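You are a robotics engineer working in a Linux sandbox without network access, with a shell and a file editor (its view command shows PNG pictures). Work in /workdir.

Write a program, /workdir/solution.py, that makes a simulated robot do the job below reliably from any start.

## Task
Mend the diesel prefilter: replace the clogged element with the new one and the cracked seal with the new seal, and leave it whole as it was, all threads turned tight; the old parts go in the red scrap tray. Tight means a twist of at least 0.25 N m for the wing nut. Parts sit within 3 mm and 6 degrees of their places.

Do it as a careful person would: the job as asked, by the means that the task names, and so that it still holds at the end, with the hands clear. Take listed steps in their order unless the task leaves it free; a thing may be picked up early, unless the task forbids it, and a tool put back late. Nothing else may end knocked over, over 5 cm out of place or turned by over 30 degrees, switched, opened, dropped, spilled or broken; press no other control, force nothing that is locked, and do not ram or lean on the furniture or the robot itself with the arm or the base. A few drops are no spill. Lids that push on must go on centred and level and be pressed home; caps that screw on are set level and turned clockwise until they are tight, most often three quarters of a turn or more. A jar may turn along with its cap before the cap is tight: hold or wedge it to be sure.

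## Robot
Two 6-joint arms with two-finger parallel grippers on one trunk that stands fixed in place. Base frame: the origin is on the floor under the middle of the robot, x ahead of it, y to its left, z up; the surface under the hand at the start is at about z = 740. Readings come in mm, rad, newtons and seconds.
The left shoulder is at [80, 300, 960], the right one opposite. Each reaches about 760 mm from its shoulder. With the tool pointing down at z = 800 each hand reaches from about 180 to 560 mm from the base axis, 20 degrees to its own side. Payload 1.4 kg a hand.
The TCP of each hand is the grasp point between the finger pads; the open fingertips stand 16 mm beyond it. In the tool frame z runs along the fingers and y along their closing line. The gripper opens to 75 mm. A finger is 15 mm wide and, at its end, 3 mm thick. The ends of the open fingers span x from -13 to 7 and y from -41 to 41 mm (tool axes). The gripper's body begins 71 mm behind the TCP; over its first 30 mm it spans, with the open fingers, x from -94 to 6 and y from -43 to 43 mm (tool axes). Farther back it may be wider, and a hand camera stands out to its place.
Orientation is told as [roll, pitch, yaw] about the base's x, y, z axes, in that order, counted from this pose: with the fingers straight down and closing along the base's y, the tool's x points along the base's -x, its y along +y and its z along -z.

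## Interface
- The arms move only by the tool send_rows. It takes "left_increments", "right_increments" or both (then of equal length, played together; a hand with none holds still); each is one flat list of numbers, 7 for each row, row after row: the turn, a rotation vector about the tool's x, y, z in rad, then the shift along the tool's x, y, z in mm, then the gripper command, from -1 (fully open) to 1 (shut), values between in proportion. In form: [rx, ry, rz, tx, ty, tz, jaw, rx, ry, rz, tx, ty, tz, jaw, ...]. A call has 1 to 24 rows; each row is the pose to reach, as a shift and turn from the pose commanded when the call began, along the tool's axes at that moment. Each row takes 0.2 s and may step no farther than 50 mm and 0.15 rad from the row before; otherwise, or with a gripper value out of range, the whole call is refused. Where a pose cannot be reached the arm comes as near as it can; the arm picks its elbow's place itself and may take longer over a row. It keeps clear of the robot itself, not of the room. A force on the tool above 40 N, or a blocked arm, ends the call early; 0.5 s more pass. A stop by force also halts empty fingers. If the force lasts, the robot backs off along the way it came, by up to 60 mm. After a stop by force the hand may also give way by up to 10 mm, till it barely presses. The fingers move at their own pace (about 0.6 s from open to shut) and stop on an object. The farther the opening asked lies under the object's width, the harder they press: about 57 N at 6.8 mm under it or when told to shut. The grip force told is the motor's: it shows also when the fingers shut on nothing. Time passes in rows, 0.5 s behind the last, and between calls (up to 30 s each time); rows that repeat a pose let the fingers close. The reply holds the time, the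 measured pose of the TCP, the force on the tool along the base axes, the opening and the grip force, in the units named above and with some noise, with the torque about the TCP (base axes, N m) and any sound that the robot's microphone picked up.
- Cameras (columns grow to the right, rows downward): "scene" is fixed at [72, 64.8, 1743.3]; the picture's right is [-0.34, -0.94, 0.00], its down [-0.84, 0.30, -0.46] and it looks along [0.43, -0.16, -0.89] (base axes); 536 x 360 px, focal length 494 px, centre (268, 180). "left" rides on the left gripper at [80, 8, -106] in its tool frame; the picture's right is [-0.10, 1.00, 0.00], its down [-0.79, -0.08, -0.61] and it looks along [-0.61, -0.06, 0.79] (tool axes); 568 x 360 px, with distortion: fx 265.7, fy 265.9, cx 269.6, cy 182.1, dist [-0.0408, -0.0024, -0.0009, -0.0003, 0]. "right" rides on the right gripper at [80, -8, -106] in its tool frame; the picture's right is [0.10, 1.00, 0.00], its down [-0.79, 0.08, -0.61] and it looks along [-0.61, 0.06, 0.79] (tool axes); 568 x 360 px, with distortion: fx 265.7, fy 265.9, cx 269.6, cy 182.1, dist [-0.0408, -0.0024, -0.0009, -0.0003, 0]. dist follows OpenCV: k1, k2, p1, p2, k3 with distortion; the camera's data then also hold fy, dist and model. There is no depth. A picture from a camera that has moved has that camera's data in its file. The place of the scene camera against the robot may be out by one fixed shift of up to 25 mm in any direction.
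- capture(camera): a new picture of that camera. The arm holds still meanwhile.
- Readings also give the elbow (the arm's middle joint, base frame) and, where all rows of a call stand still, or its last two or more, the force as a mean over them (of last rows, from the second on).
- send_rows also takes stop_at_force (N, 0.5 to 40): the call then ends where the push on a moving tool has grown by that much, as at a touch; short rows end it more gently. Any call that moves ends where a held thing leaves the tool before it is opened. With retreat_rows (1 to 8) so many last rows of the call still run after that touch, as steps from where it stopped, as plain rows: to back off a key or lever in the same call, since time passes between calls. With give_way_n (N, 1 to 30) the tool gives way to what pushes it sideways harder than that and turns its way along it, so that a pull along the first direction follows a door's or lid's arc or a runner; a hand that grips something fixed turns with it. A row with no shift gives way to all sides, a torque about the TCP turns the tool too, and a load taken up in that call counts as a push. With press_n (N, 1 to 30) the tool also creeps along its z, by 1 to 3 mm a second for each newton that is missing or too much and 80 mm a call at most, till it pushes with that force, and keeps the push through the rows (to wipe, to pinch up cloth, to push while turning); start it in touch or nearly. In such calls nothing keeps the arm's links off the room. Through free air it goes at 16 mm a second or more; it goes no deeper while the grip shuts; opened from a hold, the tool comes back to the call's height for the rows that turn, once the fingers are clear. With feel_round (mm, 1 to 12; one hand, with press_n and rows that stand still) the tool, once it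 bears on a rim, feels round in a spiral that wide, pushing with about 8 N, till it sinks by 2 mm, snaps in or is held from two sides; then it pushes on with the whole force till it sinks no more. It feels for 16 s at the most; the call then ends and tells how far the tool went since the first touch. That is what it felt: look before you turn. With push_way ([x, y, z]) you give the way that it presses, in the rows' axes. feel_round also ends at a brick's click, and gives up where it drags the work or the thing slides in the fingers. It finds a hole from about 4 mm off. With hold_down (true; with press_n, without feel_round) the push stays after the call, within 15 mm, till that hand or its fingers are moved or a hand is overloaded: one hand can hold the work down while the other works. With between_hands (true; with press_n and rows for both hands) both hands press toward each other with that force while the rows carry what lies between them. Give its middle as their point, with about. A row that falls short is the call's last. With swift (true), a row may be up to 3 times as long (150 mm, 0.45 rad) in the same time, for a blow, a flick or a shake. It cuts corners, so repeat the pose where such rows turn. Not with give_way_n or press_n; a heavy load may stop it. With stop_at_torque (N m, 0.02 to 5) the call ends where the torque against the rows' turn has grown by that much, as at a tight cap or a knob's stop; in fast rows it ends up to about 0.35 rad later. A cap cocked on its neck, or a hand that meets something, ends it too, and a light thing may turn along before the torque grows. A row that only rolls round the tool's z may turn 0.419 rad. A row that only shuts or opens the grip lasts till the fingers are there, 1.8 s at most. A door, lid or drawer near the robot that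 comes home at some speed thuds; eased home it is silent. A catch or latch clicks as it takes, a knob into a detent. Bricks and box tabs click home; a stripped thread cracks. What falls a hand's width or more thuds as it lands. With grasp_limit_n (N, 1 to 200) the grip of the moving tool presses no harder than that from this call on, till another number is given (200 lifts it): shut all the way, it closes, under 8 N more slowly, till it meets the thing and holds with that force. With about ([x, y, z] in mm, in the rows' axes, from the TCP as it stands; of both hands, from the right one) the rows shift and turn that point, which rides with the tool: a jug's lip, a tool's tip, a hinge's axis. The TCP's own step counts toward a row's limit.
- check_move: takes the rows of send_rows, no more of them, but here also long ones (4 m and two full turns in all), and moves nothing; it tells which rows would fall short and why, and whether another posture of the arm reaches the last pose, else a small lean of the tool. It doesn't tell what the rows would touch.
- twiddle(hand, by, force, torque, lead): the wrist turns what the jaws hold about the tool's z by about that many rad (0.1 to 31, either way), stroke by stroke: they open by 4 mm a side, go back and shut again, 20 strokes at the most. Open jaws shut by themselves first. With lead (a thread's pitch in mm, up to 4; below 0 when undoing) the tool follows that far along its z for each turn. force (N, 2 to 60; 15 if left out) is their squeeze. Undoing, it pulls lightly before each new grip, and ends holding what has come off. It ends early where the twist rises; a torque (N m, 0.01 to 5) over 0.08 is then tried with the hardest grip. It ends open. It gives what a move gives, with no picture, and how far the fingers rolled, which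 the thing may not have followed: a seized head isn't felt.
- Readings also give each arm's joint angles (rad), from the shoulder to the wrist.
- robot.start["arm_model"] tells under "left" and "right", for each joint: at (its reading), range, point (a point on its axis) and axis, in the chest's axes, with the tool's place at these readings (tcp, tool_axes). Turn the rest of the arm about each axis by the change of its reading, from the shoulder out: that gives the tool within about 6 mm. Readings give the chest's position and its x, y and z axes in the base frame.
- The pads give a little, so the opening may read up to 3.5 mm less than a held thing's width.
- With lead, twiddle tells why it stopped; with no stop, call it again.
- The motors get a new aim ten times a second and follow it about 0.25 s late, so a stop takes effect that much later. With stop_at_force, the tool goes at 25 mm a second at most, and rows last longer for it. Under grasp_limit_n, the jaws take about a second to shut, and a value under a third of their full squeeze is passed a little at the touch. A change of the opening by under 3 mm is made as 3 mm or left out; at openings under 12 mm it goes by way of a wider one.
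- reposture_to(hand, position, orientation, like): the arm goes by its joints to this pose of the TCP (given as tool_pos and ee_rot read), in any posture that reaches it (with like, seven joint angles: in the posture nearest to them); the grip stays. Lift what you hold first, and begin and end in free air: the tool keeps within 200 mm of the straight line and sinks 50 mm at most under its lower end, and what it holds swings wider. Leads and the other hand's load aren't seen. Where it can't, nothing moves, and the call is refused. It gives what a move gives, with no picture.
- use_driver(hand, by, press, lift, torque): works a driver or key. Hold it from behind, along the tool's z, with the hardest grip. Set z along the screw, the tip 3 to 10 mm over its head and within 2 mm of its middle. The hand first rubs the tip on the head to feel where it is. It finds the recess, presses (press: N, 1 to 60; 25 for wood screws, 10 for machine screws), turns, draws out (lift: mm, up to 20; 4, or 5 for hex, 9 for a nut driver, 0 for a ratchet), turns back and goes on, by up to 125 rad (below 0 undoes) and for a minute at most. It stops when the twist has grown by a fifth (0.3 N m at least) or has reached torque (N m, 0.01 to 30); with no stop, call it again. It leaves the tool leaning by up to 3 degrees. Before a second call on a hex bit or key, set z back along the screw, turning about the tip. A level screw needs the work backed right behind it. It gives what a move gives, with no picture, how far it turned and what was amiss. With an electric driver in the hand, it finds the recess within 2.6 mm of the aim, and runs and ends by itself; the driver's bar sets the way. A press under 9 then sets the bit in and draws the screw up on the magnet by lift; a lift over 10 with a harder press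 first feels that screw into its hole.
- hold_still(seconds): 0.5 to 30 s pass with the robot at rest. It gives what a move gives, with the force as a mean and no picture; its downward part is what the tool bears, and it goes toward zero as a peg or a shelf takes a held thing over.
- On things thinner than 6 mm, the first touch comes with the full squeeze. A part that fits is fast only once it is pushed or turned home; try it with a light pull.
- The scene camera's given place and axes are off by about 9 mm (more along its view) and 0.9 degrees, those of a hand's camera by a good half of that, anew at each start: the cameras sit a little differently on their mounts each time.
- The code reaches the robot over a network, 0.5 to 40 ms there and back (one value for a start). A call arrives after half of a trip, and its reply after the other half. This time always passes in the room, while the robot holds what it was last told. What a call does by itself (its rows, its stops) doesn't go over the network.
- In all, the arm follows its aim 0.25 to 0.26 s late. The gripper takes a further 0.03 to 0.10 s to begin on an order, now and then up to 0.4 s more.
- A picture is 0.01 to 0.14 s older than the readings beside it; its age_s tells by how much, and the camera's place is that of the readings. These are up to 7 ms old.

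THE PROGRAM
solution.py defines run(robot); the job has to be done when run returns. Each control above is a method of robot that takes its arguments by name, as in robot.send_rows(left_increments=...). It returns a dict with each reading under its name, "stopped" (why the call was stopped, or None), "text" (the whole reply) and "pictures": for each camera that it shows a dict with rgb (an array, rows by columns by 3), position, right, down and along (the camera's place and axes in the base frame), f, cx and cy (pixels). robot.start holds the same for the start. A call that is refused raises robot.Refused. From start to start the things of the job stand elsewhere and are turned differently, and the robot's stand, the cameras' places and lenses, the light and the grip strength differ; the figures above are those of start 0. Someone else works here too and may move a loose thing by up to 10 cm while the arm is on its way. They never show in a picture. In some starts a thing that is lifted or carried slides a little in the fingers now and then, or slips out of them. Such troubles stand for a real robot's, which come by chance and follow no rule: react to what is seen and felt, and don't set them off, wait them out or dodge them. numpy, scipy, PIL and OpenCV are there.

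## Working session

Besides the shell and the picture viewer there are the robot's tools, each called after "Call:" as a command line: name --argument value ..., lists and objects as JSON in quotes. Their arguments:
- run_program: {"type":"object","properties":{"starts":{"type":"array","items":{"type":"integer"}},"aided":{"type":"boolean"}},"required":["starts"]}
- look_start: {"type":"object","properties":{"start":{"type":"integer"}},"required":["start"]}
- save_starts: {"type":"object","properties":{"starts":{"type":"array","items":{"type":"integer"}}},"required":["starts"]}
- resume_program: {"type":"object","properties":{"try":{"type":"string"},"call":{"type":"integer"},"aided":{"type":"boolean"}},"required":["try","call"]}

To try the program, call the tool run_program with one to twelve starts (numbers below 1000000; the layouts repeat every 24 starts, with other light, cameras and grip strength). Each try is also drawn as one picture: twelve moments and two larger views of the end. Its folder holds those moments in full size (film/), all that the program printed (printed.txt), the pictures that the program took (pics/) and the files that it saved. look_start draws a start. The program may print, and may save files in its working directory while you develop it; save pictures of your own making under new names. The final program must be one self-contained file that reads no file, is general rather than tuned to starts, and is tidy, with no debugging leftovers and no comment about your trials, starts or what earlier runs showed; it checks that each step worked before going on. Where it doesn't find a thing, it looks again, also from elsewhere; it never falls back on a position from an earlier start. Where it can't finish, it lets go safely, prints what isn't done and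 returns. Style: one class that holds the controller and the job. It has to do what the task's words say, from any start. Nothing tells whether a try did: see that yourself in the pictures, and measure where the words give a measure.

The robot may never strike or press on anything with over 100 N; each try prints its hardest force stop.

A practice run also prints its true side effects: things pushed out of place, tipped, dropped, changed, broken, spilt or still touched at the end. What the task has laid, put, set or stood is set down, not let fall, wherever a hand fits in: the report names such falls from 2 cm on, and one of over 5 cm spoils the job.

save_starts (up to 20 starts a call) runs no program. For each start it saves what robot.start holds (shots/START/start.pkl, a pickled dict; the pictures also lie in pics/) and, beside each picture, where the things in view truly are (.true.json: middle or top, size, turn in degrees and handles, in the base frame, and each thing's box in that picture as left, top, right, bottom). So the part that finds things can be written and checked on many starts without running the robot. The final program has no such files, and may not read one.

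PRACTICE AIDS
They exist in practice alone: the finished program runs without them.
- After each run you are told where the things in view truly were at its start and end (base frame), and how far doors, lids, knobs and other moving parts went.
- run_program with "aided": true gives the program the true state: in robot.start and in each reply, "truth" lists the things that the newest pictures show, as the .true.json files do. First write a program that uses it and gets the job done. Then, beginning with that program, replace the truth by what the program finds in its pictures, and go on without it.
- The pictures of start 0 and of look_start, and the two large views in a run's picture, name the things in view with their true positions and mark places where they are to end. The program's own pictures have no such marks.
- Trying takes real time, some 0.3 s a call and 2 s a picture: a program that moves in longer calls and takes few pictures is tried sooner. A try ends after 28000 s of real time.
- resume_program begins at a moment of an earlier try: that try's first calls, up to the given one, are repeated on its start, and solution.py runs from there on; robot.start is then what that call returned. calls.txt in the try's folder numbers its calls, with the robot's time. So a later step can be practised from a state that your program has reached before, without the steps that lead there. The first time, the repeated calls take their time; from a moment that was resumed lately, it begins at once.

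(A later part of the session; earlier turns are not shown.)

```bash
cd /workdir && cat src/10_head.py src/20_shapes.py src/25_parts.py src/27_grips.py
```

```text
"""Mend the diesel prefilter: new element, new seal, old parts into the scrap tray.

The filter is bolted down, so it serves as the landmark on which both arms and their
cameras are calibrated. Every part is found by its colours, measured by its edges,
and measured again in the fingers before it is threaded over the stud.
Lengths are in mm, angles in rad, poses are 4 x 4 matrices.
"""
from contextlib import suppress
from dataclasses import dataclass
from itertools import product
from types import SimpleNamespace
from typing import Callable

import cv2
import numpy as np
from scipy.spatial.transform import Rotation

HANDS = ("right", "left")
BENCH = 740.0
OPEN = 75.0
DEGREE = np.pi / 180
X, Y, Z = np.eye(3)


# ---------------------------------------------------------------- poses

def frame(turn=(0, 0, 0), shift=(0, 0, 0)):
    """Pose(s) from rotation vector(s) and shift(s)."""
    turn, shift = np.broadcast_arrays(np.asarray(turn, float), np.asarray(shift, float))
    pose = np.zeros(turn.shape[:-1] + (4, 4))
    matrices = Rotation.from_rotvec(turn.reshape(-1, 3).copy()).as_matrix()
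    pose[..., :3, :3] = matrices.reshape(turn.shape[:-1] + (3, 3))
    pose[..., :3, 3] = shift
    pose[..., 3, 3] = 1
    return pose


def shifted(shift):
    return frame(shift=shift)


def turned(axis, angle):
    return frame(turn=np.multiply.outer(angle, axis))


def step(change):
    """Pose(s) from six numbers: the shift, then the rotation vector."""
    return frame(change[..., 3:], change[..., :3])


def gap(first, second):
    """The six numbers that lead from the first pose to the second, in the first one's axes."""
    between = np.linalg.inv(first) @ second
    turn = Rotation.from_matrix(between[..., :3, :3].reshape(-1, 3, 3)).as_rotvec()
    return np.concatenate([between[..., :3, 3], turn.reshape(between.shape[:-2] + (3,))], -1)


def carry(pose, points):
    """Points given in a pose's axes, in the axes outside it."""
    return np.atleast_2d(points) @ np.swapaxes(pose[..., :3, :3], -1, -2) + pose[..., None, :3, 3]


def unit(vectors):
    return vectors / (np.linalg.norm(vectors, axis=-1, keepdims=True) + 1e-12)


def wrap(angle, period=2 * np.pi):
    return (angle + period / 2) % period - period / 2


def bearing(vector):
    return np.arctan2(vector[..., 1], vector[..., 0])


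def lean(pose):
    """The angle between a pose's z and the vertical."""
    return np.arccos(np.clip(pose[..., 2, 2], -1, 1))


def tool_pose(position, heading, tilt=0.0):
    """The tool pointing down, its camera looking along the heading, tilted toward the heading."""
    return shifted(position) @ turned(Z, heading) @ turned(Y, np.pi - np.asarray(tilt))


def spread(shift, turn, pose=np.eye(4)):
    """Covariance of a pose, in its own axes, from standard deviations in the axes outside it."""
    sizes = np.r_[np.broadcast_to(shift, 3), np.broadcast_to(turn, 3)]
    root = sizes[:, None] * np.kron(np.eye(2), pose[:3, :3])
    return root.T @ root


def grid(*axes):
    return np.stack(np.meshgrid(*axes, indexing="ij"), -1).reshape(-1, len(axes)).astype(float)



# ---------------------------------------------------------------- shapes
# An edge is a row of ten numbers: point, direction, and the change in red, green, blue and
# saturation that is expected when it is crossed from left to right (all zero: any change).

BRIGHTER = np.array([0.33, 0.34, 0.33, 0])
WARMER = np.array([0.8, 0.2, -1, 0])
REDDER = np.array([1.0, -1, 0, 0])
MORE_RED = np.array([1.0, 0, 0, 0])
PALER = np.array([0.0, 0, 0, -1])
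ANY = np.zeros(4)
WOOD, GREY, WHITE, CHARCOAL, BLACK, RED, BLUE, GREEN, YELLOW = range(9)
FACING, BESIDE = 0, 1


def line(start, end, count, change):
    start, end = np.asarray(start, float), np.asarray(end, float)
    points = start + np.outer((np.arange(count) + 0.7) / (count + 0.4), end - start)
    return np.c_[points, np.tile(np.r_[unit(end - start), change], (count, 1))]


def circle(radius, height, count, centre=(0, 0)):
    angle = (np.arange(count) + 0.5) * 2 * np.pi / count
    return np.c_[centre[0] + radius * np.cos(angle), centre[1] + radius * np.sin(angle),
                 np.full(count, height)]


def rim(radius, height, count, change, centre=(0, 0)):
    return np.c_[circle(radius, height, count, centre), np.cross(Z, circle(1, 0, count)),
                 np.tile(change, (count, 1))]


def around(edges, inside, eye):
    """The edges, directed so that the eye has the point inside on their left."""
    points, directions = edges[:, :3], edges[:, 3:6]
    sense = np.sign((np.cross(directions, eye - points) * (points - inside)).sum(1))
    return np.c_[points, directions * sense[:, None], edges[:, 6:]]


def drum(radius, foot, top, eye, change):
    """The outline of an upright cylinder."""
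    edges = []
    for height, open_end in ((foot, eye[2] < foot), (top, eye[2] > top)):
        end = rim(radius, height, int(12 + 1.5 * radius), change)
        edges.append(end[(end[:, :2] @ eye[:2] > radius ** 2) != open_end])
    half = np.arccos(min(1.0, radius / (np.hypot(*eye[:2]) + 1e-9)))
    if half > 0.6:
        for angle in bearing(eye) + np.array([half, -half]):
            side = radius * np.array([np.cos(angle), np.sin(angle)])
            edges.append(line([*side, foot], [*side, top], int((top - foot) / 4.5), change))
    return around(np.concatenate(edges), Z * (foot + top) / 2, eye)


def bore(radius, foot, top, eye, change):
    """The mouth of a hole, at the end that is turned to the eye."""
    height = top if eye[2] > top else foot
    edges = around(rim(radius, height, 14, change), Z * height, eye)
    return edges if abs(unit(eye - Z * (foot + top) / 2)[2]) > 0.45 else edges[:0]


def slab(low, high, eye, spacing, change, taper=0.0):
    """The outline of a flat box between two corners, its foot set in by the taper."""
    corners = np.array([low[:2], (high[0], low[1]), high[:2], (low[0], high[1])], float)
    sides = []
    for start, end in zip(corners, np.roll(corners, -1, 0)):
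        side = line([*start, high[2]], [*end, high[2]], int(np.hypot(*(end - start)) / spacing), change)
        outward = np.cross(side[0, 3:6], Z)
        down = (low[2] - high[2]) * Z - taper * outward
        if (eye - side[0, :3]) @ np.cross(down, side[0, 3:6]) > 0:
            side[:, :3] += down
        sides.append(side)
    return np.concatenate(sides)


def hoop(radius, thickness, height, eye, change, sparse):
    """The outer and, more sparsely, the inner outline of a ring whose section is a rounded square."""
    outer = rim(radius, height, 60, change)
    points, directions = outer[:, :3], outer[:, 3:6]
    across = unit(np.cross(directions, eye - points))
    across *= thickness * (1 + 0.45 * across[:, 2:] ** 2 * (1 - across[:, 2:] ** 2))
    return np.r_[np.c_[points + across, directions, outer[:, 6:]],
                 np.c_[points - across, -directions, outer[:, 6:]][::sparse]]


def behind(points, eye, cylinder, grown=0.0):
    """Which points an upright cylinder (x, y, radius, foot, top) hides from the eye."""
    x, y, radius, foot, top = cylinder
    ray = eye - points + 1e-9
    ends = (np.array([[foot - grown], [top + grown]]) - points[:, 2]) / ray[:, 2]
    first, last = np.maximum(ends.min(0), 0), np.minimum(ends.max(0), 1)
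    offset = points[:, :2] - (x, y)
    nearest = np.clip(-(offset * ray[:, :2]).sum(1) / (ray[:, :2] ** 2).sum(1), first, last)
    miss = np.linalg.norm(offset + nearest[:, None] * ray[:, :2], axis=1)
    return (first < last) & (miss < radius + grown)


def distance(shape, points):
    """How far points, given in a thing's axes, lie outside its cylinders and boxes."""
    def outside(*excess):
        return (np.sqrt(sum(np.maximum(part, 0) ** 2 for part in excess))
                + np.minimum(np.max(excess, axis=0), 0))

    x, y, z = points.T
    return np.min(
        [outside(np.hypot(x - at_x, y - at_y) - radius, np.maximum(foot - z, z - top))
         for at_x, at_y, radius, foot, top in shape.cylinders]
        + [outside(*(np.abs(carry(np.linalg.inv(middle), points)) - half).T)
           for middle, half in shape.boxes], axis=0)


def box(low, high, pose=np.eye(4)):
    """A box between two corners, as the pose of its middle and its half sizes."""
    return pose @ shifted(np.add(low, high) / 2), np.subtract(high, low) / 2


def skin(low, high, spacing):
    """Points on the faces of a box."""
    points = grid(*(np.linspace(a, b, int((b - a) / spacing) + 2) for a, b in zip(low, high)))
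    return points[((points == low) | (points == high)).any(1)]


def patch(points, colour, weight, normals=(0, 0, 0), kind=FACING):
    """Where a colour is expected or, with a negative weight, not expected.

    A point counts where its normal faces the eye (zero: always) or, if it lies beside
    the thing, where its normal stands across the view.
    """
    points = np.atleast_2d(points)
    return np.c_[points, np.broadcast_to(normals, points.shape),
                 np.tile([colour, weight / len(points), kind], (len(points), 1))]


def mantle(radius, heights, colour, weight, kind=FACING):
    """Patches round an upright cylinder."""
    return np.concatenate([patch(circle(radius, height, 12), colour, weight / len(heights),
                                 circle(1, 0, 12), kind) for height in heights])


def lid(radius, height, sense, colour, weight):
    """Patches on a cylinder's end: its colour inside the rim, and another one outside."""
    return np.concatenate([patch(circle(0.6 * radius, height, 5), colour, weight / 4, sense * Z),
                           patch(circle(radius - 2.5, height, 9), colour, weight / 2, sense * Z),
                           patch(circle(radius + 5, height, 9), colour, -weight / 2, sense * Z)])


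# ---------------------------------------------------------------- the gripper

FINGER_OUTLINE = np.array([
    (6.4, 20.5, -46), (6.1, 13.3, -28), (5.2, 7.3, -11), (5.2, 5.5, 0), (5.05, 2.7, 15.5),
    (4.5, 1.6, 16), (4.5, 0.25, 16), (-6.5, 0.25, 15.8), (-15.7, 0.1, 5), (-28.6, 0.75, -10),
    (-48.3, 2.1, -32)])
FINGERTIP = 16.0


def finger_edges(opening):
    edges = []
    for side in (1, -1):
        outline = (FINGER_OUTLINE + Y * opening / 2) * (1, side, 1)
        edges += [line(a, b, 4, side * BRIGHTER) for a, b in zip(outline, outline[1:])]
    return np.concatenate(edges)


def gripper_balls(opening):
    """Balls (x, y, z, radius) in the tool's axes that stand for fingers, rail, camera and wrist.

    The radii at the fingertips are negative: they are placed exactly, and may touch lightly.
    """
    front, back = FINGER_OUTLINE[:5], FINGER_OUTLINE[:6:-1]
    finger = []
    for z in (16, 12, 7, 1, -6, -14, -22, -30, -38, -46):
        last, first = np.interp(z, front[:, 2], front[:, 0]), np.interp(z, back[:, 2], back[:, 0])
        first -= max(0, back[0, 2] - z)
        thickness = np.interp(z, front[:, 2], front[:, 1])
        for share in np.linspace(0, 1, int((last - first) / 11) + 2):
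            x = first + share * (last - first)
            finger += [(x, opening / 2, z), (x, opening / 2 + thickness * (0.5 + share / 2), z)]
    half = max(58, opening / 2 + 31)
    points = np.r_[finger, np.multiply(finger, (1, -1, 1)),
                   grid(np.linspace(-94, 7, 10), np.linspace(-half, half, 13), [-55]),
                   grid([-94, 7], np.linspace(-half, half, 13), [-72, -90]),
                   grid(np.linspace(-80, -7, 5), [-half, half], [-72, -90])]
    return np.r_[np.c_[points, np.interp(points[:, 2], (-55, -14, 12), (0, -3, -10))],
                 grid([-45], [0], [-110, -140], [32]), grid([-45], [0], [-180, -220], [45]),
                 grid([5, 25, 45, 65], [-10, 10], [-123], [7]), grid([85], [-14, 14], [-120], [20])]


# ---------------------------------------------------------------- the things
# Each thing's origin is in the middle of its foot, with z up as it stands in the filter.

SEAL_RADIUS = 26.0
SPIGOT_TOP, STUD_TOP = 63.0, 161.0
PITCH, NUT_FREE = 1.25, 155.5
WING = np.array([(9.5, 3.6), (14.5, 4.6), (22.4, 12), (21.5, 22.3), (14.7, 22.4), (9.5, 14.8)])
SEATS = {"old seal": 50, "new seal": 50, "old element": 63, "new element": 63,
         "collar": 123, "bowl": 56, "nut": 148}
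RINGS = ("old seal", "new seal")


@dataclass
class Shape:
    """What a thing looks like, what room it takes, and how it can lie on the bench."""

    edges: Callable
    patches: list
    colour: int
    middle: tuple
    cylinders: list = ()
    boxes: list = ()
    rests: list = (np.eye(4),)
    symmetry: float = 0.0
    stride: float = 6.0
    yaw_stride: float = 0.25
    hollow: float = 8.0

    def __post_init__(self):
        self.patches = np.concatenate(self.patches)
        self.shell = np.concatenate(
            [circle(radius, height, 4 * int(radius / 6 + 1), (x, y))
             for x, y, radius, foot, top in self.cylinders for height in (foot, top)]
            + [carry(middle, skin(-half, half, 1000)) for middle, half in self.boxes] + [[(0, 0, 0)]])
        self.bounds = self.shell.min(0), self.shell.max(0)


def head_edges(eye):
    washers = [rim(7.95, 10, 10, -BRIGHTER, centre) for centre in product((-37, 37), (-62, 62))]
    return np.concatenate([
        slab((-49.5, -74.55, 3.2), (49.5, 74.55, 7.4), eye, 5, WARMER),
        slab((-47.95, -45.1, 9.1), (-36.15, 45.1, 9.1), eye, 3.9, -BRIGHTER),
        rim(33.6, 34, 16, ANY), *washers])


def nut_edges(eye):
    hub = drum(8.85, 0.6, 13.8, eye, PALER)
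    edges = [hub[np.abs(hub[:, 0]) > 4], bore(4.4, 0, 13.8, eye, BRIGHTER)]
    for side in (1, -1):
        corners = np.c_[np.zeros(len(WING)), WING * (side, 1)]
        for start, end in zip(corners, corners[1:]):
            in_view = side * np.cross(end - start, X) @ (eye - start) > 0
            face = 2.1 * X * np.sign(eye[0]) * (-1 if in_view else 1)
            edge = line(start + face, end + face, int(np.linalg.norm(end - start) / 2), PALER)
            edges.append(around(edge, corners.mean(0), eye))
    return np.concatenate(edges)


def collar_edges(eye):
    return np.r_[drum(16.95, 0.9, 2.7, eye, ANY), drum(11.6, 3, 19, eye, ANY),
                 bore(6.3, 0, 19, eye, BRIGHTER)]


def bowl_edges(eye):
    top = rim(27.4, 91.7, 48, ANY)
    return np.r_[drum(27.75, 83, 91.8, eye, ANY), bore(4.6, 83, 92, eye, ANY),
                 top[top[:, :2] @ unit(eye[:2]) > 12]]


def leaflet_edges(eye):
    left, right = carry(LEAFLET_FACE, [(0, 210, 0), (0, 210, 200), (0, -210, 0), (0, -210, 200)]
                        ).reshape(2, 2, 3)
    return np.r_[line(left[1], left[0], 12, -PALER), line(left[0], right[0], 40, -PALER),
                 line(right[0], right[1], 12, -PALER)]


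def lying(height, middle, pitch=np.pi / 2):
    """The pose of a thing that has fallen over, with the middle of its axis at this height."""
    return frame(pitch * Y, height * Z) @ shifted(-middle * Z)


def element_edges(eye):
    caps, pleats = (drum(radius, 0.3, 59.7, eye, ANY) for radius in (20.3, 19.85))
    end = rim(20.25, 59.5 if eye[2] > 30 else 0.5, 40, ANY)
    return np.r_[caps[caps[:, 5] == 0], pleats[pleats[:, 5] != 0], bore(6.4, 0, 60, eye, BRIGHTER),
                 end[end[:, :2] @ unit(eye[:2]) > 9]]


def element(pleats, caps):
    return Shape(
        element_edges,
        [*caps, mantle(20, (9, 30, 51), pleats, 2), mantle(26, (10, 30, 50), pleats, -3, BESIDE),
         patch([(0, 0, -9), (0, 0, 69)], pleats, -0.4, [-Z, Z], BESIDE)],
        pleats, (0, 0, 30), cylinders=[(0, 0, 20.3, 0, 60)], rests=[np.eye(4), lying(20.3, 30)])


def seal(colour, change, sparse, rests):
    return Shape(
        lambda eye: hoop(SEAL_RADIUS, 3, 3, eye, change, sparse),
        [patch(circle(SEAL_RADIUS, 3, 24), colour, 2), patch(circle(15, 3, 8), colour, -0.5),
         patch(circle(35, 3, 12), colour, -0.5)],
        colour, (0, 0, 3), cylinders=[(*at[:2], 3, 0.5, 5.5) for at in circle(SEAL_RADIUS, 0, 20)],
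        rests=rests, stride=4, hollow=26)


LEAFLET_FACE = frame(30 * DEGREE * Y, -96 * X)
BARE_BENCH = patch(np.r_[circle(15, 0, 4), circle(45, 0, 8)], WOOD, 1)
TRAY_RIM = slab((-63.5, -93.3, 30), (63.5, 93.3, 30), Z, 30, ANY)
TRAY_OUTWARD = np.cross(TRAY_RIM[:, 3:6], Z)
SHAPES = {
    "head": Shape(
        head_edges,
        [patch(grid([-2, 2], [-68, -63], [23]), BLUE, 2, unit(0.6 * Z - Y)),
         patch(grid([-2, 2], [63, 68], [23]), RED, 2, unit(0.6 * Z + Y)),
         patch(grid([-42], [-42, 42], [9]), WHITE, 0.5),
         patch(grid([-44, -30, 22, 44], [-69, -50, 50, 69], [8]), GREY, 3),
         patch(grid([-58, 58], [-66, -40, 40, 66], [4]), WOOD, 1.5),
         patch(grid([-42, -25, 25, 42], [-83, 83], [4]), WOOD, 1.5)],
        GREY, (0, 0, 4), symmetry=2 * np.pi, stride=9, hollow=15, boxes=[box((-50, -75, 0), (50, 75, 9))],
        cylinders=[(0, 0, 33.6, 8, 34), (0, 0, 27, 34, 50), (0, 0, 22, 50, SPIGOT_TOP),
                   (0, 0, 5.5, SPIGOT_TOP, 135), (0, 0, 4, 135, STUD_TOP)]
        + [(0, y, 9.5, 12, 30) for y in (-66, -54, -41, 41, 54, 66)]),
    "nut": Shape(
        nut_edges,
        [patch(grid([0], [-19, -14, 14, 19], [12, 18]), YELLOW, 2), mantle(8, [6], YELLOW, 2),
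         patch(grid([0], [-29, 29], [8, 18]), YELLOW, -0.8), mantle(15, [2], YELLOW, -1, BESIDE),
         patch(grid([-16, 16], [-19, 19], [14]), YELLOW, -0.8)],
        YELLOW, (0, 0, 7), symmetry=np.pi, stride=4,
        cylinders=[(0, 0, 9.3, 0, 14)] + [(0, y, 2.5, 8, 23) for y in (-20, -16, -12, 12, 16, 20)]),
    "collar": Shape(
        collar_edges,
        [patch(circle(9.5, 19, 8), WHITE, 1), patch(circle(14, 2, 10), GREY, 1),
         patch(circle(23, 1, 12), GREY, -1.5), patch([0, 0, 19], WHITE, -0.2, Z)],
        GREY, (0, 0, 7), cylinders=[(0, 0, 17, 0, 3), (0, 0, 12, 3, 19)], stride=4),
    "bowl": Shape(
        bowl_edges, [lid(29, 89, 1, GREY, 2), mantle(27, [87], GREY, 0.5),
                     mantle(27, (20, 60), GREY, -0.5)],
        GREY, (0, 0, 86), cylinders=[(0, 0, 27.8, 0, 92)]),
    "old element": element(BLACK, [
        patch(circle(14, 60, 8), BLACK, -1, Z), patch(circle(2, 60, 3), BLACK, 0.4, Z),
        patch(circle(14, 0, 8), BLACK, -1, -Z), patch(circle(2, 0, 3), BLACK, 0.4, -Z)]),
    "new element": element(YELLOW, [lid(20, 60, 1, GREY, 1), lid(20, 0, -1, GREY, 1)]),
    "old seal": seal(CHARCOAL, MORE_RED, 5, [np.eye(4)]),
    "new seal": seal(GREEN, REDDER, 2, [np.eye(4), shifted(12 * Z)]),
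    "rest": Shape(
        lambda eye: slab((-15.8, -39.8, 12), (15.8, 39.8, 12), eye, 3, -BRIGHTER),
        [patch(grid([-10, 10], [-35, 0, 35], [12]), WOOD, 1)],
        WOOD, (0, 0, 12), symmetry=np.pi, boxes=[box((-16, -40, 0), (16, 40, 12))]),
    "tray": Shape(
        lambda eye: slab((-63.5, -93.3, 0), (63.5, 93.3, 30), eye, 9, -REDDER, taper=4),
        [patch(TRAY_RIM[:, :3] - 6 * TRAY_OUTWARD - 6 * Z, RED, 2),
         patch(TRAY_RIM[:, :3] + 6 * TRAY_OUTWARD, RED, -1.5, -TRAY_OUTWARD),
         patch(TRAY_RIM[:, :3] + 6 * TRAY_OUTWARD - 30 * Z, RED, -1.5, TRAY_OUTWARD)],
        RED, (0, 0, 4), symmetry=np.pi, stride=9, yaw_stride=0.15,
        boxes=[box((-65, -95, 0), (65, 95, 4)), box((-65, -95, 0), (-62, 95, 30)),
               box((62, -95, 0), (65, 95, 30)), box((-65, -95, 0), (65, -92, 30)),
               box((-65, 92, 0), (65, 95, 30))]),
    "leaflet": Shape(
        leaflet_edges,
        [patch(carry(LEAFLET_FACE, grid([0], np.linspace(-204, 204, 12), [6, 130])), GREY, 2),
         patch(carry(LEAFLET_FACE, grid([0], [-204, 204], [30, 60, 90])), WHITE, 1),
         patch(carry(LEAFLET_FACE, grid([0], [-222, 222], [40, 70, 100])), WHITE, -1),
         patch(grid([-106], np.linspace(-200, 200, 12), [0]), WOOD, 1.5)],
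        GREY, (-60, 0, 62), symmetry=2 * np.pi, stride=16,
        boxes=[box((0, -210, 0), (200, 210, 306), LEAFLET_FACE)]),
}


# ---------------------------------------------------------------- the grips

@dataclass
class Grip:
    """A way to hold a part: the tool's pose in the part's axes, and how the fingers are set."""

    tool: np.ndarray
    gape: float
    width: float
    force: float
    cost: float
    backed: bool = False


def across(height, pad, tilts, gape, width, force):
    """Grips across an upright part, with a point of the pads on its axis at this height."""
    return [Grip(tool_pose(height * Z, 0, tilt) @ shifted(np.negative(pad)), gape, width, force,
                 cost=8 * abs(tilt + 0.3)) for tilt in tilts]


def by_the_wall():
    """Grips on a ring's wall: upright where the ring is backed from below, else leaning outward."""
    wall = shifted([-SEAL_RADIUS, 0, 3])
    grips = []
    for heading in (np.pi / 2, -np.pi / 2):
        upright = wall @ tool_pose([0, 0, 0], heading, -0.38) @ shifted([3.5, 0, -14])
        leaning = wall @ turned(Y, -0.65) @ tool_pose([0, 0, 12], heading)
        grips += [Grip(upright, 16, 6.3, 25, 0, backed=True), Grip(leaning, 15, 7.5, 25, 1.5)]
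    return grips


BEAM_FRONT, BEAM_TOP, MAST, OTHER_ARM = 150.0, 865.0, 80.0, 285.0
NUT_GAPE, NUT_PINCH, NUT_SQUEEZE = 57, 41, 38
CLASP = tool_pose(3 * Z, 0, -0.3) @ shifted(-7 * Z)
SPINS = np.arange(24) * np.pi / 12
TILTS = (-0.3, -0.1, 0.1, 0.3, 0.55, 0.8, 1.05)
GRIPS = {
    "nut": across(16.5, (-2, 0, 5), TILTS, 58, 44.8, 30),
    "bowl": across(72, (-2, 0, 5), TILTS, OPEN, 54.6, 25),
    "collar": across(13, (-1, 0, 11), TILTS, 45, 22.8, 20),
    "old element": across(46, (-2, 0, 5), TILTS, 60, 39.5, 20),
    "new element": across(46, (-2, 0, 5), TILTS, 60, 39.5, 20),
    "old seal": by_the_wall(),
    "new seal": by_the_wall(),
}
# On the way down the stud: at which heights of its foot a part meets a narrow spot, and with
# which of its own heights; then the height at which it is let go.
GATES = {
    "new seal": ([(66, 0)], 63),
    "new element": ([(STUD_TOP, 0)], SEATS["new element"]),
    "collar": ([(STUD_TOP, 0)], SEATS["collar"]),
    "bowl": ([(145, 0), (75, 86)], SEATS["bowl"]),
    "nut": ([(STUD_TOP, 0)], NUT_FREE),
}


class Setback(Exception):
    """A step did not work out and has to be done again."""
```

```bash
cd /workdir && cat src/30_class.py src/40_vision.py
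```

```text
# ---------------------------------------------------------------- the arms' errors
# What is estimated for each arm, as slices of one vector, and how well it is known beforehand.

OFFSETS, SAG, PLAY, MOUNT, STAND = (slice(6 * i, 6 * i + 6) for i in range(5))
USUAL_ERRORS = np.zeros(30)
USUAL_ERRORS[PLAY] = np.array([-0.18, -0.02, 0, 0, -0.09, -0.03]) * DEGREE
ERROR_SIZES = np.r_[
    np.full(6, 2.2 * DEGREE),
    np.array([0.01, 0.8, 0.8, 0.8, 0.8, 0.01]) * DEGREE,
    np.array([0.1, 0.05, 0.05, 0.05, 0.08, 0.08]) * DEGREE,
    3.5, 3.5, 7, np.full(3, 0.35 * DEGREE),
    20, 20, 15, 1.2 * DEGREE, 1.2 * DEGREE, 3 * DEGREE]
JOINT_SLACK = np.array([0.06, 0.04, 0.04, 0.06, 0.06, 0.06]) * DEGREE
STIFFNESS = np.array([80, 75, 75, 10, 10, 10]) * 1e3
LAG = np.array([3.5, 6, 6, 5, 5.5, 5]) * 1e-3


class PrefilterMender:
    """The controller of both arms, what they see, and the job itself."""

    def __init__(self, robot):
        self.robot = robot
        self.reading = robot.start
        self.arms = [self.build_arm(name) for name in HANDS]
        self.things, self.surveys, self.last_seen, self.setbacks = {}, [], None, 0
        self.random = np.random.default_rng(0)

    # ------------------------------------------------------------ kinematics

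    def build_arm(self, name):
        """An arm's link lengths, joint ranges and state, from the model in the first reading."""
        model, used = self.reading["arm_model"][name], [0, 1, 3, 4, 5, 6]
        chest = np.array(self.reading["chest position"])
        points, axes = np.array(model["point"])[used] + chest, np.array(model["axis"])[used]
        tool = frame(Rotation.from_matrix(np.transpose(model["tool_axes"])).as_rotvec(),
                     model["tcp"] + chest)
        shoulder = np.r_[points[0, :2], points[1, 2]]
        wrist = points[5] + axes[5] * ((points[4] - points[5]) @ axes[5])
        arm = SimpleNamespace(
            name=name, side=np.sign(shoulder[1]), shoulder=shoulder,
            links=np.linalg.norm(np.diff([shoulder, *points[1:4], wrist], axis=0), axis=1),
            wrist=carry(np.linalg.inv(tool), wrist)[0], limits=None,
            errors=USUAL_ERRORS.copy(), doubt=np.diag(ERROR_SIZES ** 2),
            sightings=[], finger_sightings=[], play=np.zeros(6), slack=np.zeros(6),
            gain=np.ones(3, np.float32), width=OPEN, at_home=False, load=None, grip=None, hold=None)
        joints = self.inverse(arm, tool)[0]
        own_axes = gap(tool, self.forward(arm, joints + 0.1 * np.eye(6)))[:, 3:] @ tool[:3, :3].T
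        sense = np.sign((own_axes * axes).sum(1))
        room = np.array(model["range"])[used].T - np.array(model["at"])[used]
        arm.limits = np.sort(joints + sense * room, axis=0)
        arm.aim = self.read_pose(arm)
        arm.joints = arm.goal = self.inverse(arm, arm.aim)[0]
        picture = self.reading["pictures"][name]
        axes = np.c_[picture["right"], picture["down"], picture["along"]]
        camera = frame(Rotation.from_matrix(axes).as_rotvec(), picture["position"])
        arm.mount = np.linalg.inv(arm.aim) @ camera
        return arm

    def read(self, arm, what):
        return np.array(self.reading[f"{arm.name}_{what}"], float)

    def opening(self, arm):
        return float(self.read(arm, "opening"))

    def read_pose(self, arm):
        turn = Rotation.from_euler("xyz", self.read(arm, "ee_rot")).as_rotvec()
        return frame(turn, self.read(arm, "tool_pos")) @ turned(Y, np.pi)

    @staticmethod
    def forward(arm, joints):
        """The tool's pose at these joint angles, for a faultless arm."""
        pitches = np.cumsum(joints[..., 1:4], -1)
        out = arm.links[0] + np.sin(pitches) @ arm.links[1:]
        up = np.cos(pitches) @ arm.links[1:]
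        return (frame(np.multiply.outer(joints[..., 0], Z), arm.shoulder)
                @ frame(np.multiply.outer(pitches[..., 2], Y), np.stack([out, 0 * out, up], -1))
                @ turned(X, joints[..., 4]) @ turned(Z, joints[..., 5]) @ shifted(-arm.wrist))

    @staticmethod
    def inverse(arm, pose):
        """Joint angles for a pose, and the angle left to the nearest limit (negative: no reach)."""
        wrist = carry(pose, arm.wrist)[..., 0, :] - arm.shoulder
        swing = bearing(wrist)
        local = turned(Z, -swing) @ pose
        pitch = np.arctan2(local[..., 0, 2], local[..., 2, 2]) % (2 * np.pi)
        inset, upper, fore, hand = arm.links
        out = np.hypot(wrist[..., 0], wrist[..., 1]) - inset - hand * np.sin(pitch)
        up = wrist[..., 2] - hand * np.cos(pitch)
        stretch = (out ** 2 + up ** 2 - upper ** 2 - fore ** 2) / (2 * upper * fore)
        elbow = np.arccos(np.clip(stretch, -1, 1))
        lift = np.arctan2(out, up) - np.arctan2(fore * np.sin(elbow), upper + fore * np.cos(elbow))
        joints = np.stack([swing, lift, elbow, pitch - lift - elbow,
                           -np.arcsin(np.clip(local[..., 1, 2], -1, 1)),
                           np.arctan2(local[..., 1, 0], local[..., 1, 1])], -1)
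        if arm.limits is None:
            return joints, None
        room = np.minimum(joints - arm.limits[0], arm.limits[1] - joints).min(-1)
        return joints, np.minimum(room, elbow - 0.3)

    @staticmethod
    def joint_errors(errors, joints, play):
        """How far the joints truly stand from their readings: offset, sag and play."""
        upper, fore, hand = np.moveaxis(np.sin(np.cumsum(joints[..., 1:4], -1)), -1, 0)
        weight = np.stack([0 * hand, 0.55 * upper + 0.4 * fore + 0.1 * hand, fore + 0.3 * hand,
                           hand, np.sin(joints[..., 4]), 0 * hand], -1)
        return errors[OFFSETS] + errors[SAG] * weight + errors[PLAY] * play

    @staticmethod
    def stand(arm, errors):
        return shifted(arm.shoulder) @ step(errors[STAND]) @ shifted(-arm.shoulder)

    def true_pose(self, arm, errors, joints, play):
        true_joints = joints + self.joint_errors(errors, joints, play)
        return self.stand(arm, errors) @ self.forward(arm, true_joints)

    def tool(self, arm):
        """Where the tool truly is."""
        return self.true_pose(arm, arm.errors, arm.joints + arm.slack, arm.play)

    def solve(self, arm, pose):
        """The joint readings at which the tool truly has this pose, and the room to the limits."""
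        true_joints, room = self.inverse(arm, np.linalg.inv(self.stand(arm, arm.errors)) @ pose)
        joints = true_joints
        for _ in range(2):
            joints = true_joints - self.joint_errors(arm.errors, joints, arm.play)
        joints = joints - arm.slack
        spare = np.minimum(joints - arm.limits[0], arm.limits[1] - joints).min(-1)
        return joints, np.minimum(np.minimum(spare, joints[..., 2] - 0.3), room)

    # ------------------------------------------------------------ moving

    def note(self, reply):
        """Take in a reply's readings."""
        self.reading = reply
        for arm in self.arms:
            joints = self.inverse(arm, self.read_pose(arm))[0]
            self.track(arm, joints)

    @staticmethod
    def track(arm, joints):
        """Follow on which side each joint's play is taken up."""
        moved = joints - arm.joints
        arm.play = np.clip(arm.play + moved / 0.004, -1, 1)
        arm.slack = arm.slack * np.exp(-np.abs(moved).max() / 0.5)
        arm.joints = joints

    def send(self, arm, path, widths=None, **options):
        """Play a path of joint angles, one row each. Returns why it was stopped, or None.

        Each joint's aim runs ahead by as much as friction makes the joint trail it.
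        """
        path = np.atleast_2d(path)
        widths = np.broadcast_to(arm.width if widths is None else widths, len(path))
        ahead, aims = np.zeros(6), []
        for before, joints in zip(np.vstack([arm.goal, path]), path):
            ahead = np.clip(ahead + (joints - before) / 0.003, -1, 1)
            aims.append(joints + LAG * ahead)
        poses = self.forward(arm, np.array(aims))
        if np.allclose(path, arm.goal, atol=1e-7):
            poses[:] = arm.aim
        for first in range(0, len(poses), 24):
            part = slice(first, first + 24)
            rows = gap(arm.aim, poses[part])
            rows = np.c_[rows[:, 3:], rows[:, :3], np.clip(1 - 2 * widths[part] / OPEN, -1, 1)]
            self.reading = self.robot.send_rows(
                **{f"{arm.name}_increments": rows.round(7).ravel().tolist()}, **options)
            arm.aim, arm.goal, arm.width = poses[part][-1], path[part][-1], widths[part][-1]
            stopped = self.reading["stopped"]
            if "out of reach" in self.reading["text"]:
                stopped = stopped or "out of reach"
            if stopped or "press_n" in options or "give_way_n" in options:
                self.take_over(arm, self.reading)
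            else:
                if np.abs(path[part] - arm.joints).max() > 0.05:
                    miss = self.inverse(arm, self.read_pose(arm))[0] - arm.goal
                    for joints in path[part]:
                        self.track(arm, joints + miss)
                self.note(self.reading)
            if arm.load and ("left the tool" in (stopped or "") or self.opening(arm) < 2.5):
                name, arm.load, self.last_seen = arm.load, None, (self.tool(arm) @ arm.hold)[:3, 3]
                raise Setback(f"the {name} has slipped out of the fingers")
            if stopped:
                return stopped
        return None

    def take_over(self, arm, reply):
        """Go on from where a call that steers by itself has left the arm."""
        self.note(reply)
        arm.aim, arm.goal = self.read_pose(arm), arm.joints

    def trim(self, arm):
        """In free air: put most of what the hand is off its path down to its command."""
        miss = gap(self.forward(arm, arm.goal), self.read_pose(arm))
        size = np.linalg.norm(miss / np.repeat([3, 0.02], 3))
        arm.aim = arm.aim @ step(miss * size ** 2 / (1 + size ** 2))
        arm.goal = arm.joints

    def goal_tool(self, arm):
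        """Where the tool would truly be if it followed its path exactly."""
        return self.true_pose(arm, arm.errors, arm.goal + arm.slack, arm.play)

    def paced(self, arm, corners, pace, turn=0.115):
        """Rows along a path of joint angles, none longer than the pace."""
        corners = np.vstack([arm.goal, corners])
        fine = np.vstack([corners[:1]] + [np.linspace(a, b, 13)[1:]
                                          for a, b in zip(corners, corners[1:])])
        poses = self.forward(arm, fine)
        steps = np.linalg.norm(gap(poses[:-1], poses[1:]).reshape(-1, 2, 3), axis=2)
        return self.rows_by_time(fine, (steps / (pace, turn)).max(1))

    @staticmethod
    def rows_by_time(path, durations):
        time = np.r_[0, np.cumsum(durations + 1e-9)]
        moments = np.linspace(0, time[-1], int(np.ceil(time[-1])) + 1)[1:]
        return np.transpose([np.interp(moments, time, column) for column in path.T])

    def glide(self, arm, goal, pace=20.0, rest=0, **options):
        """Move the tool in a straight line."""
        start = self.goal_tool(arm)
        poses = start @ step(np.outer(np.linspace(0, 1, 9)[1:], gap(start, goal)))
        path = self.paced(arm, self.solve(arm, poses)[0], pace)
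        return self.send(arm, np.vstack([path] + [path[-1:]] * rest), **options)

    def settle(self, arm, goal, tolerance, point=(0, 0, 0), tries=6):
        """Nudge the free arm until a point on the tool stands over its goal.

        The last millimetres are made with the wrist, whose friction counts least.
        """
        for attempt in range(tries + 1):
            tool = self.tool(arm)
            miss = (carry(goal, point) - carry(tool, point))[0]
            near = np.linalg.norm(miss) < 4.5 and np.linalg.norm(gap(tool, goal)[3:]) < 0.025
            if near and np.hypot(*miss[:2]) < tolerance:
                return True
            if attempt == tries:
                return False
            joints = self.solve(arm, goal)[0]
            if near:
                bends = 0.01 * np.eye(6)[3:5]
                bent = self.true_pose(arm, arm.errors, arm.joints + arm.slack + bends, arm.play)
                ways = carry(bent, point)[:, 0] - carry(tool, point)
                joints = arm.joints + np.linalg.solve(ways[:, :2].T, miss[:2]) @ bends
            self.trim(arm)
            self.send(arm, self.paced(arm, joints, 20))

    def bearing_down(self, arm, pose, force):
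        """The joints' aim at which the soft arm, held at this pose, pushes straight down."""
        joints = self.solve(arm, pose)[0]
        rise = (self.forward(arm, joints + 1e-4 * np.eye(6)) - self.forward(arm, joints))[:, 2, 3]
        return joints - force * rise / 1e-4 / STIFFNESS

    def jaws(self, arm, width, rows=2, **options):
        """Open or shut the fingers where the hand stands. Returns the opening reached."""
        self.send(arm, np.tile(arm.goal, (rows, 1)), width, **options)
        return self.opening(arm)

    # ------------------------------------------------------------ seeing

    def look(self, arm):
        """A picture of this arm's camera, its colours set by the wood of the bench."""
        picture = self.robot.capture(camera=arm.name)["pictures"][arm.name]
        image = cv2.GaussianBlur(np.asarray(picture["rgb"], np.float32), (0, 0), 0.6)
        red, blue = self.tints(image)
        wood = (red > 0.12) & (red < 0.5) & (blue < -0.2) & (blue > -0.7) & (image[..., 0] > 60)
        if wood.mean() > 0.05:
            arm.gain = np.float32([163, 125, 86]) / np.median(image[wood], axis=0)
        image = image * arm.gain
        red, blue = self.tints(image)
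        view = SimpleNamespace(arm=arm, lens=picture, colours=None, opening=self.opening(arm),
                               image=np.dstack([image, 25 * red - 50 * blue]),
                               joints=arm.joints, play=arm.play, slack=arm.slack)
        view.clear = self.clear_of_fingers(view)
        return view

    @staticmethod
    def tints(image):
        logs = np.log(image[..., :3] + 10)
        return logs[..., 0] - logs[..., 1], logs[..., 2] - logs[..., 1]

    def colours(self, view):
        """For each colour and pixel: 1 where it is that colour, -1 where not, 0 where unknown."""
        if view.colours is None:
            red, blue = self.tints(view.image)
            light = view.image[..., :3].mean(2)
            grey = (0.24 - np.hypot(red - 0.02, blue + 0.02)) / 0.06
            wood = np.minimum((1 - np.hypot((red - 0.29) / 0.2, (blue + 0.38) / 0.2)) / 0.25,
                              (light - 55) / 15)
            maps = np.clip([
                wood, grey, np.minimum(grey, (light - 125) / 25),
                np.minimum(grey, (30 - np.abs(light - 55)) / 12), (36 - view.image[..., 0]) / 10,
                np.minimum(red - 0.58, blue + 0.38) / 0.1,
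                np.minimum((blue - 0.25) / 0.1, (light - 42) / 10),
                np.minimum(-0.15 - red, -0.15 - blue) / 0.1,
                (-0.62 - blue) / 0.08], -1, 1)
            maps = np.array([cv2.GaussianBlur(layer, (0, 0), 1.0) for layer in maps])
            view.colours = np.pad(maps * view.clear, ((0, 0), (1, 1), (1, 1)))
        return view.colours

    def view_tool(self, view):
        return self.true_pose(view.arm, view.arm.errors, view.joints + view.slack, view.play)

    def camera(self, view):
        return self.view_tool(view) @ view.arm.mount @ step(view.arm.errors[MOUNT])

    @staticmethod
    def project(view, points):
        """Pixels of points given in the camera's axes."""
        lens = view.lens
        depth = np.maximum(points[..., 2], 0.6 * np.hypot(points[..., 0], points[..., 1]) + 1e-6)
        x, y = points[..., 0] / depth, points[..., 1] / depth
        k1, k2, p1, p2, k3 = lens["dist"]
        square = x * x + y * y
        scale = 1 + square * (k1 + square * (k2 + square * k3))
        column = lens["f"] * (x * scale + 2 * p1 * x * y + p2 * (square + 2 * x * x))
        row = lens["fy"] * (y * scale + 2 * p2 * x * y + p1 * (square + 2 * y * y))
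        return np.stack([column + lens["cx"] - 0.5, row + lens["cy"] - 0.5], -1)

    def clear_of_fingers(self, view):
        """The pixels that the gripper leaves free."""
        to_camera = np.linalg.inv(view.arm.mount @ step(view.arm.errors[MOUNT]))
        finger = np.r_[[(7, 31, -73), (7, 25, -55)], FINGER_OUTLINE, [(-90, 2, -71)]]
        outlines = [(finger + Y * view.opening / 2) * (1, side, 1) for side in (1, -1)]
        outlines.append([(7, -62, -69), (7, 62, -69), (7, 62, -130), (7, -62, -130)])
        covered = np.zeros(view.image.shape[:2], np.uint8)
        for outline in outlines:
            pixels = self.project(view, carry(to_camera, outline))
            cv2.fillPoly(covered, [np.round(pixels).astype(np.int32)], 1)
        covered[[0, -1]] = covered[:, [0, -1]] = 1
        return cv2.dilate(covered, np.ones((7, 7), np.uint8)) == 0

    def in_sight(self, view, points, but=()):
        """Which points the camera sees past the fingers and past the known things."""
        camera = self.camera(view)
        pixels = self.project(view, carry(np.linalg.inv(camera), points))
        pixels = np.clip(np.round(pixels), 0, np.array(view.clear.shape[::-1]) - 1).astype(int)
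        held = {view.arm.load: self.view_tool(view) @ view.arm.hold} if view.arm.load else {}
        return view.clear[pixels[:, 1], pixels[:, 0]] & ~self.hidden(camera[:3, 3], points, but, held)

    def hidden(self, eye, points, but=(), held=()):
        """Which points the known things hide from the eye."""
        hidden = np.zeros(len(points), bool)
        for name, pose in {**self.things, **dict(held)}.items():
            if name not in but:
                local = carry(np.linalg.inv(pose), np.r_[points, [eye]])
                for solid in SHAPES[name].cylinders:
                    hidden |= behind(local[:-1], local[-1], solid, 1.5) & ~self.touches(local[:-1], solid)
                    hidden |= behind(local[:-1], local[-1], solid, -0.7)
        return hidden

    @staticmethod
    def touches(points, solid):
        x, y, radius, foot, top = solid
        return ((np.hypot(points[:, 0] - x, points[:, 1] - y) < radius + 2)
                & (points[:, 2] > foot - 2) & (points[:, 2] < top + 2))

    def visible_edges(self, view, name, pose):
        """A thing's edges that this view can show, in the thing's axes."""
        eye = carry(np.linalg.inv(pose), self.camera(view)[:3, 3])[0]
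        edges = SHAPES[name].edges(eye)
        seen = self.in_sight(view, carry(pose, edges[:, :3]), but=[name])
        for solid in SHAPES[name].cylinders:
            seen &= ~behind(edges[:, :3], eye, solid, -0.7)
        return edges[seen]

    def trace(self, view, relative, edges, reach):
        """Search across each edge. Returns the pixels found, their normals, and which count."""
        pixels = self.project(view, carry(relative, edges[:, :3]))
        along = unit(self.project(view, carry(relative, edges[:, :3] + 0.1 * edges[:, 3:6]))
                     - pixels)
        normals = along[:, ::-1] * (-1, 1)
        offsets = np.arange(-reach - 1, reach + 1.01, 0.25)
        across = pixels[:, None] + offsets[:, None] * normals[:, None]
        profile = sum(cv2.remap(view.image, np.float32(across + k * along[:, None]), None,
                                cv2.INTER_LINEAR, borderMode=cv2.BORDER_REPLICATE)
                      for k in (-1, 0, 1)) / 3
        slope, offsets = (profile[:, 6:] - profile[:, :-6]) / 1.5, offsets[3:-3]
        strength = np.where(edges[:, 6:].any(1)[:, None], (slope * edges[:, None, 6:]).sum(2),
                            np.linalg.norm(slope, axis=2) / np.sqrt(3))
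        before, at, after = strength[:, :-2], strength[:, 1:-1], strength[:, 2:]
        merit = at * (at >= before) * (at >= after) * np.exp(-0.5 * (offsets[1:-1] / reach) ** 2)
        best = np.arange(len(edges)), merit.argmax(1)
        fine = (before - after)[best] / (2 * (before - 2 * at + after)[best] - 1e-9)
        found = offsets[1:-1][best[1]] + 0.25 * np.clip(fine, -1, 1)
        return pixels + found[:, None] * normals, normals, merit[best] > 3

    def align(self, view, edges_of, expected, doubt, start, reaches=(5, 3, 2, 1.5)):
        """Fit a pose to the edges in the view, given where it is expected and how surely.

        Returns the pose, the share and number of edges that match, and what the picture
        alone tells: an information matrix and its pull away from the fitted pose.
        """
        pose, prior, to_camera = start, np.linalg.inv(doubt), np.linalg.inv(self.camera(view))
        for reach in reaches:
            edges, relative = edges_of(pose), to_camera @ pose
            if len(edges) < 6:
                return SimpleNamespace(pose=start, share=0, count=0)
            pixels, normals, found = self.trace(view, relative, edges, reach)
            trials = relative @ step(np.r_[np.zeros((1, 6)), 1e-4 * np.eye(6)])
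            misses = ((self.project(view, carry(trials, edges[:, :3])) - pixels) * normals).sum(2)
            miss, slope = misses[0], (misses[1:] - misses[0]).T / 1e-4
            change, back = np.zeros(6), gap(pose, expected)
            for scale in np.geomspace(reach, reach / 4, 6):
                weighted = slope.T * 1.5 * found / (1 + ((miss + slope @ change) / scale) ** 2)
                change = np.linalg.solve(weighted @ slope + prior, prior @ back - weighted @ miss)
            pose, miss = pose @ step(change), miss + slope @ change
        matched = found & (np.abs(miss) < 0.9)
        return SimpleNamespace(pose=pose, share=matched.mean(), count=matched.sum(),
                               information=weighted @ slope, pull=-weighted @ miss)

    def likeness(self, view, patches, poses):
        """How well the colours in the view suit each pose, from -1 to 1."""
        total = np.zeros(len(poses))
        for first in range(0, len(poses), 4000):
            relative = np.linalg.inv(self.camera(view)) @ poses[first:first + 4000]
            points = carry(relative, patches[:, :3])
            normals = patches[:, 3:6] @ np.swapaxes(relative[:, :3, :3], 1, 2)
            maps = self.colours(view)
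            pixels = np.clip(self.project(view, points) + 1.5, 0,
                             np.array(maps.shape[:0:-1]) - 1).astype(int)
            slant = (normals * unit(points)).sum(2)
            weights = patches[:, 7] * np.where(patches[:, 8] == BESIDE, abs(slant) < 0.27, slant <= 0)
            values = maps[patches[:, 6].astype(int), pixels[..., 1], pixels[..., 0]]
            total[first:first + 4000] = (values * weights).sum(1) / np.abs(weights).sum(1)
        return total

    def home_in(self, view, patches, pose, doubt):
        """The pose near this one that suits the colours best, by narrowing random trials."""
        mean, cloud, prior = np.zeros(6), doubt, np.linalg.inv(doubt)
        for _ in range(7):
            trials = mean + self.random.normal(size=(600, 6)) @ np.linalg.cholesky(cloud).T
            trials[0] = mean
            merit = (self.likeness(view, patches, pose @ step(trials))
                     - 0.004 * ((trials @ prior) * trials).sum(1))
            best = trials[np.argsort(-merit)[:30]]
            mean, cloud = best[:10].mean(0), np.cov(best.T) + 0.002 * doubt
        return pose @ step(mean)

    # ------------------------------------------------------------ calibrating

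    def sight_fingers(self, view):
        """Measure from the open fingers how the camera sits on the hand."""
        arm, tool, edges = view.arm, self.view_tool(view), finger_edges(view.opening)
        swings = gap(np.eye(4), arm.mount @ step(np.diag(ERROR_SIZES[MOUNT]))
                     @ np.linalg.inv(arm.mount))
        starts = [(0, 0, 0)] if arm.finger_sightings else product((-1.2, 0, 1.2), repeat=3)
        fits = [self.align(view, lambda _: edges, tool, swings.T @ swings,
                           tool @ step(np.array(start) @ swings[:3]), (12, 7, 4, 2, 1.5))
                for start in starts]
        fit = max(fits, key=lambda fit: fit.share)
        if fit.share > 0.7:
            arm.finger_sightings.append(self.sighting(view, fit, spread(0.1, 0.001)))
            self.calibrate(arm)
            view.clear = self.clear_of_fingers(view)

    def sighting(self, view, fit, slack):
        """What a fit tells about the arm: a pose seen from the camera, and its weight."""
        doubt = np.linalg.inv(fit.information + np.linalg.inv(spread(30, 0.3)))
        seen = np.linalg.inv(self.camera(view)) @ fit.pose
        return SimpleNamespace(joints=view.joints, play=view.play, seen=seen,
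                               bias=doubt @ fit.pull,
                               weight=np.linalg.inv(np.linalg.cholesky(doubt + slack)))

    def head_miss(self, arm, errors, joints, play, seen):
        """How far from its place the head appears with these errors."""
        camera = self.true_pose(arm, errors, joints, play) @ arm.mount @ step(errors[MOUNT])
        return gap(self.things["head"], camera @ seen)

    def calibrate(self, arm):
        """Estimate the arm's errors from all sightings of the head and of the fingers."""
        def stacked(sightings, field):
            return np.array([getattr(sighting, field) for sighting in sightings])

        def misses(errors):
            rows = [gap(np.eye(4), arm.mount @ step(errors[MOUNT]) @ sighting.seen)
                    for sighting in arm.finger_sightings]
            if arm.sightings:
                rows += list(self.head_miss(arm, errors, *(
                    stacked(arm.sightings, field) for field in ("joints", "play", "seen"))))
            return np.einsum("nij,nj->ni", weights, rows + biases)

        everything = arm.finger_sightings + arm.sightings
        weights, biases = stacked(everything, "weight"), stacked(everything, "bias")
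        for attempt in range(3):
            miss = misses(arm.errors)
            trust = np.repeat(1 / (1 + (miss ** 2).sum(1) / 20 * (attempt > 0)), 6)
            slope = np.transpose([(misses(arm.errors + 1e-3 * nudge) - miss).ravel() / 1e-3
                                  for nudge in np.diag(ERROR_SIZES)])
            doubt = np.linalg.inv(slope.T @ (slope * trust[:, None]) + np.eye(30))
            pull = slope.T @ (trust * miss.ravel()) + (arm.errors - USUAL_ERRORS) / ERROR_SIZES
            arm.errors = arm.errors - ERROR_SIZES * (doubt @ pull)
        arm.doubt = doubt * np.outer(ERROR_SIZES, ERROR_SIZES)

    def sight_head(self, view, stack=("head",), start=None):
        """Fix the camera's place by the filter's head, and by parts that sit centred on it."""
        arm, head = view.arm, self.things["head"]

        def edges_of(pose):
            known = dict(self.things)
            moved = pose @ np.linalg.inv(head)
            self.things = {name: moved @ place for name, place in known.items()}
            edges = [self.visible_edges(view, name, self.things[name])
                     + SEATS.get(name, 0) * np.eye(10)[2] for name in stack]
            self.things = known
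            return np.concatenate(edges)

        seen = np.linalg.inv(self.camera(view)) @ head
        joints = view.joints + view.slack
        by_errors = np.transpose([self.head_miss(arm, arm.errors + nudge, joints, view.play, seen)
                                  for nudge in 1e-5 * np.eye(30)]) / 1e-5
        by_slack = self.head_miss(arm, arm.errors, joints + np.diag(JOINT_SLACK), view.play, seen).T
        doubt = by_errors @ arm.doubt @ by_errors.T + 6 * by_slack @ by_slack.T + spread(0.3, 0.001)
        if start is None:
            patches = np.concatenate([SHAPES[name].patches + SEATS.get(name, 0) * np.eye(9)[2]
                                      for name in stack])
            vague = np.trace(doubt[:3, :3]) > 4 ** 2
            start = self.home_in(view, patches, head, doubt) if vague else head
        fit = self.align(view, edges_of, head, doubt, start, (7, 5, 3, 2, 1.5))
        if fit.share < 0.6 or fit.count < 45:
            return False
        sighting = self.sighting(view, fit, by_slack @ by_slack.T)
        arm.sightings.append(sighting)
        self.calibrate(arm)
        miss = self.head_miss(arm, arm.errors, view.joints, view.play, sighting.seen)
        miss = sighting.weight.T @ sighting.weight @ (miss + sighting.bias)
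        view.slack = -JOINT_SLACK * (by_slack.T @ miss)
        if view.joints is arm.joints:
            arm.slack = view.slack
        return True

    def seat(self, name):
        return self.things["head"] @ shifted(SEATS[name] * Z)
```

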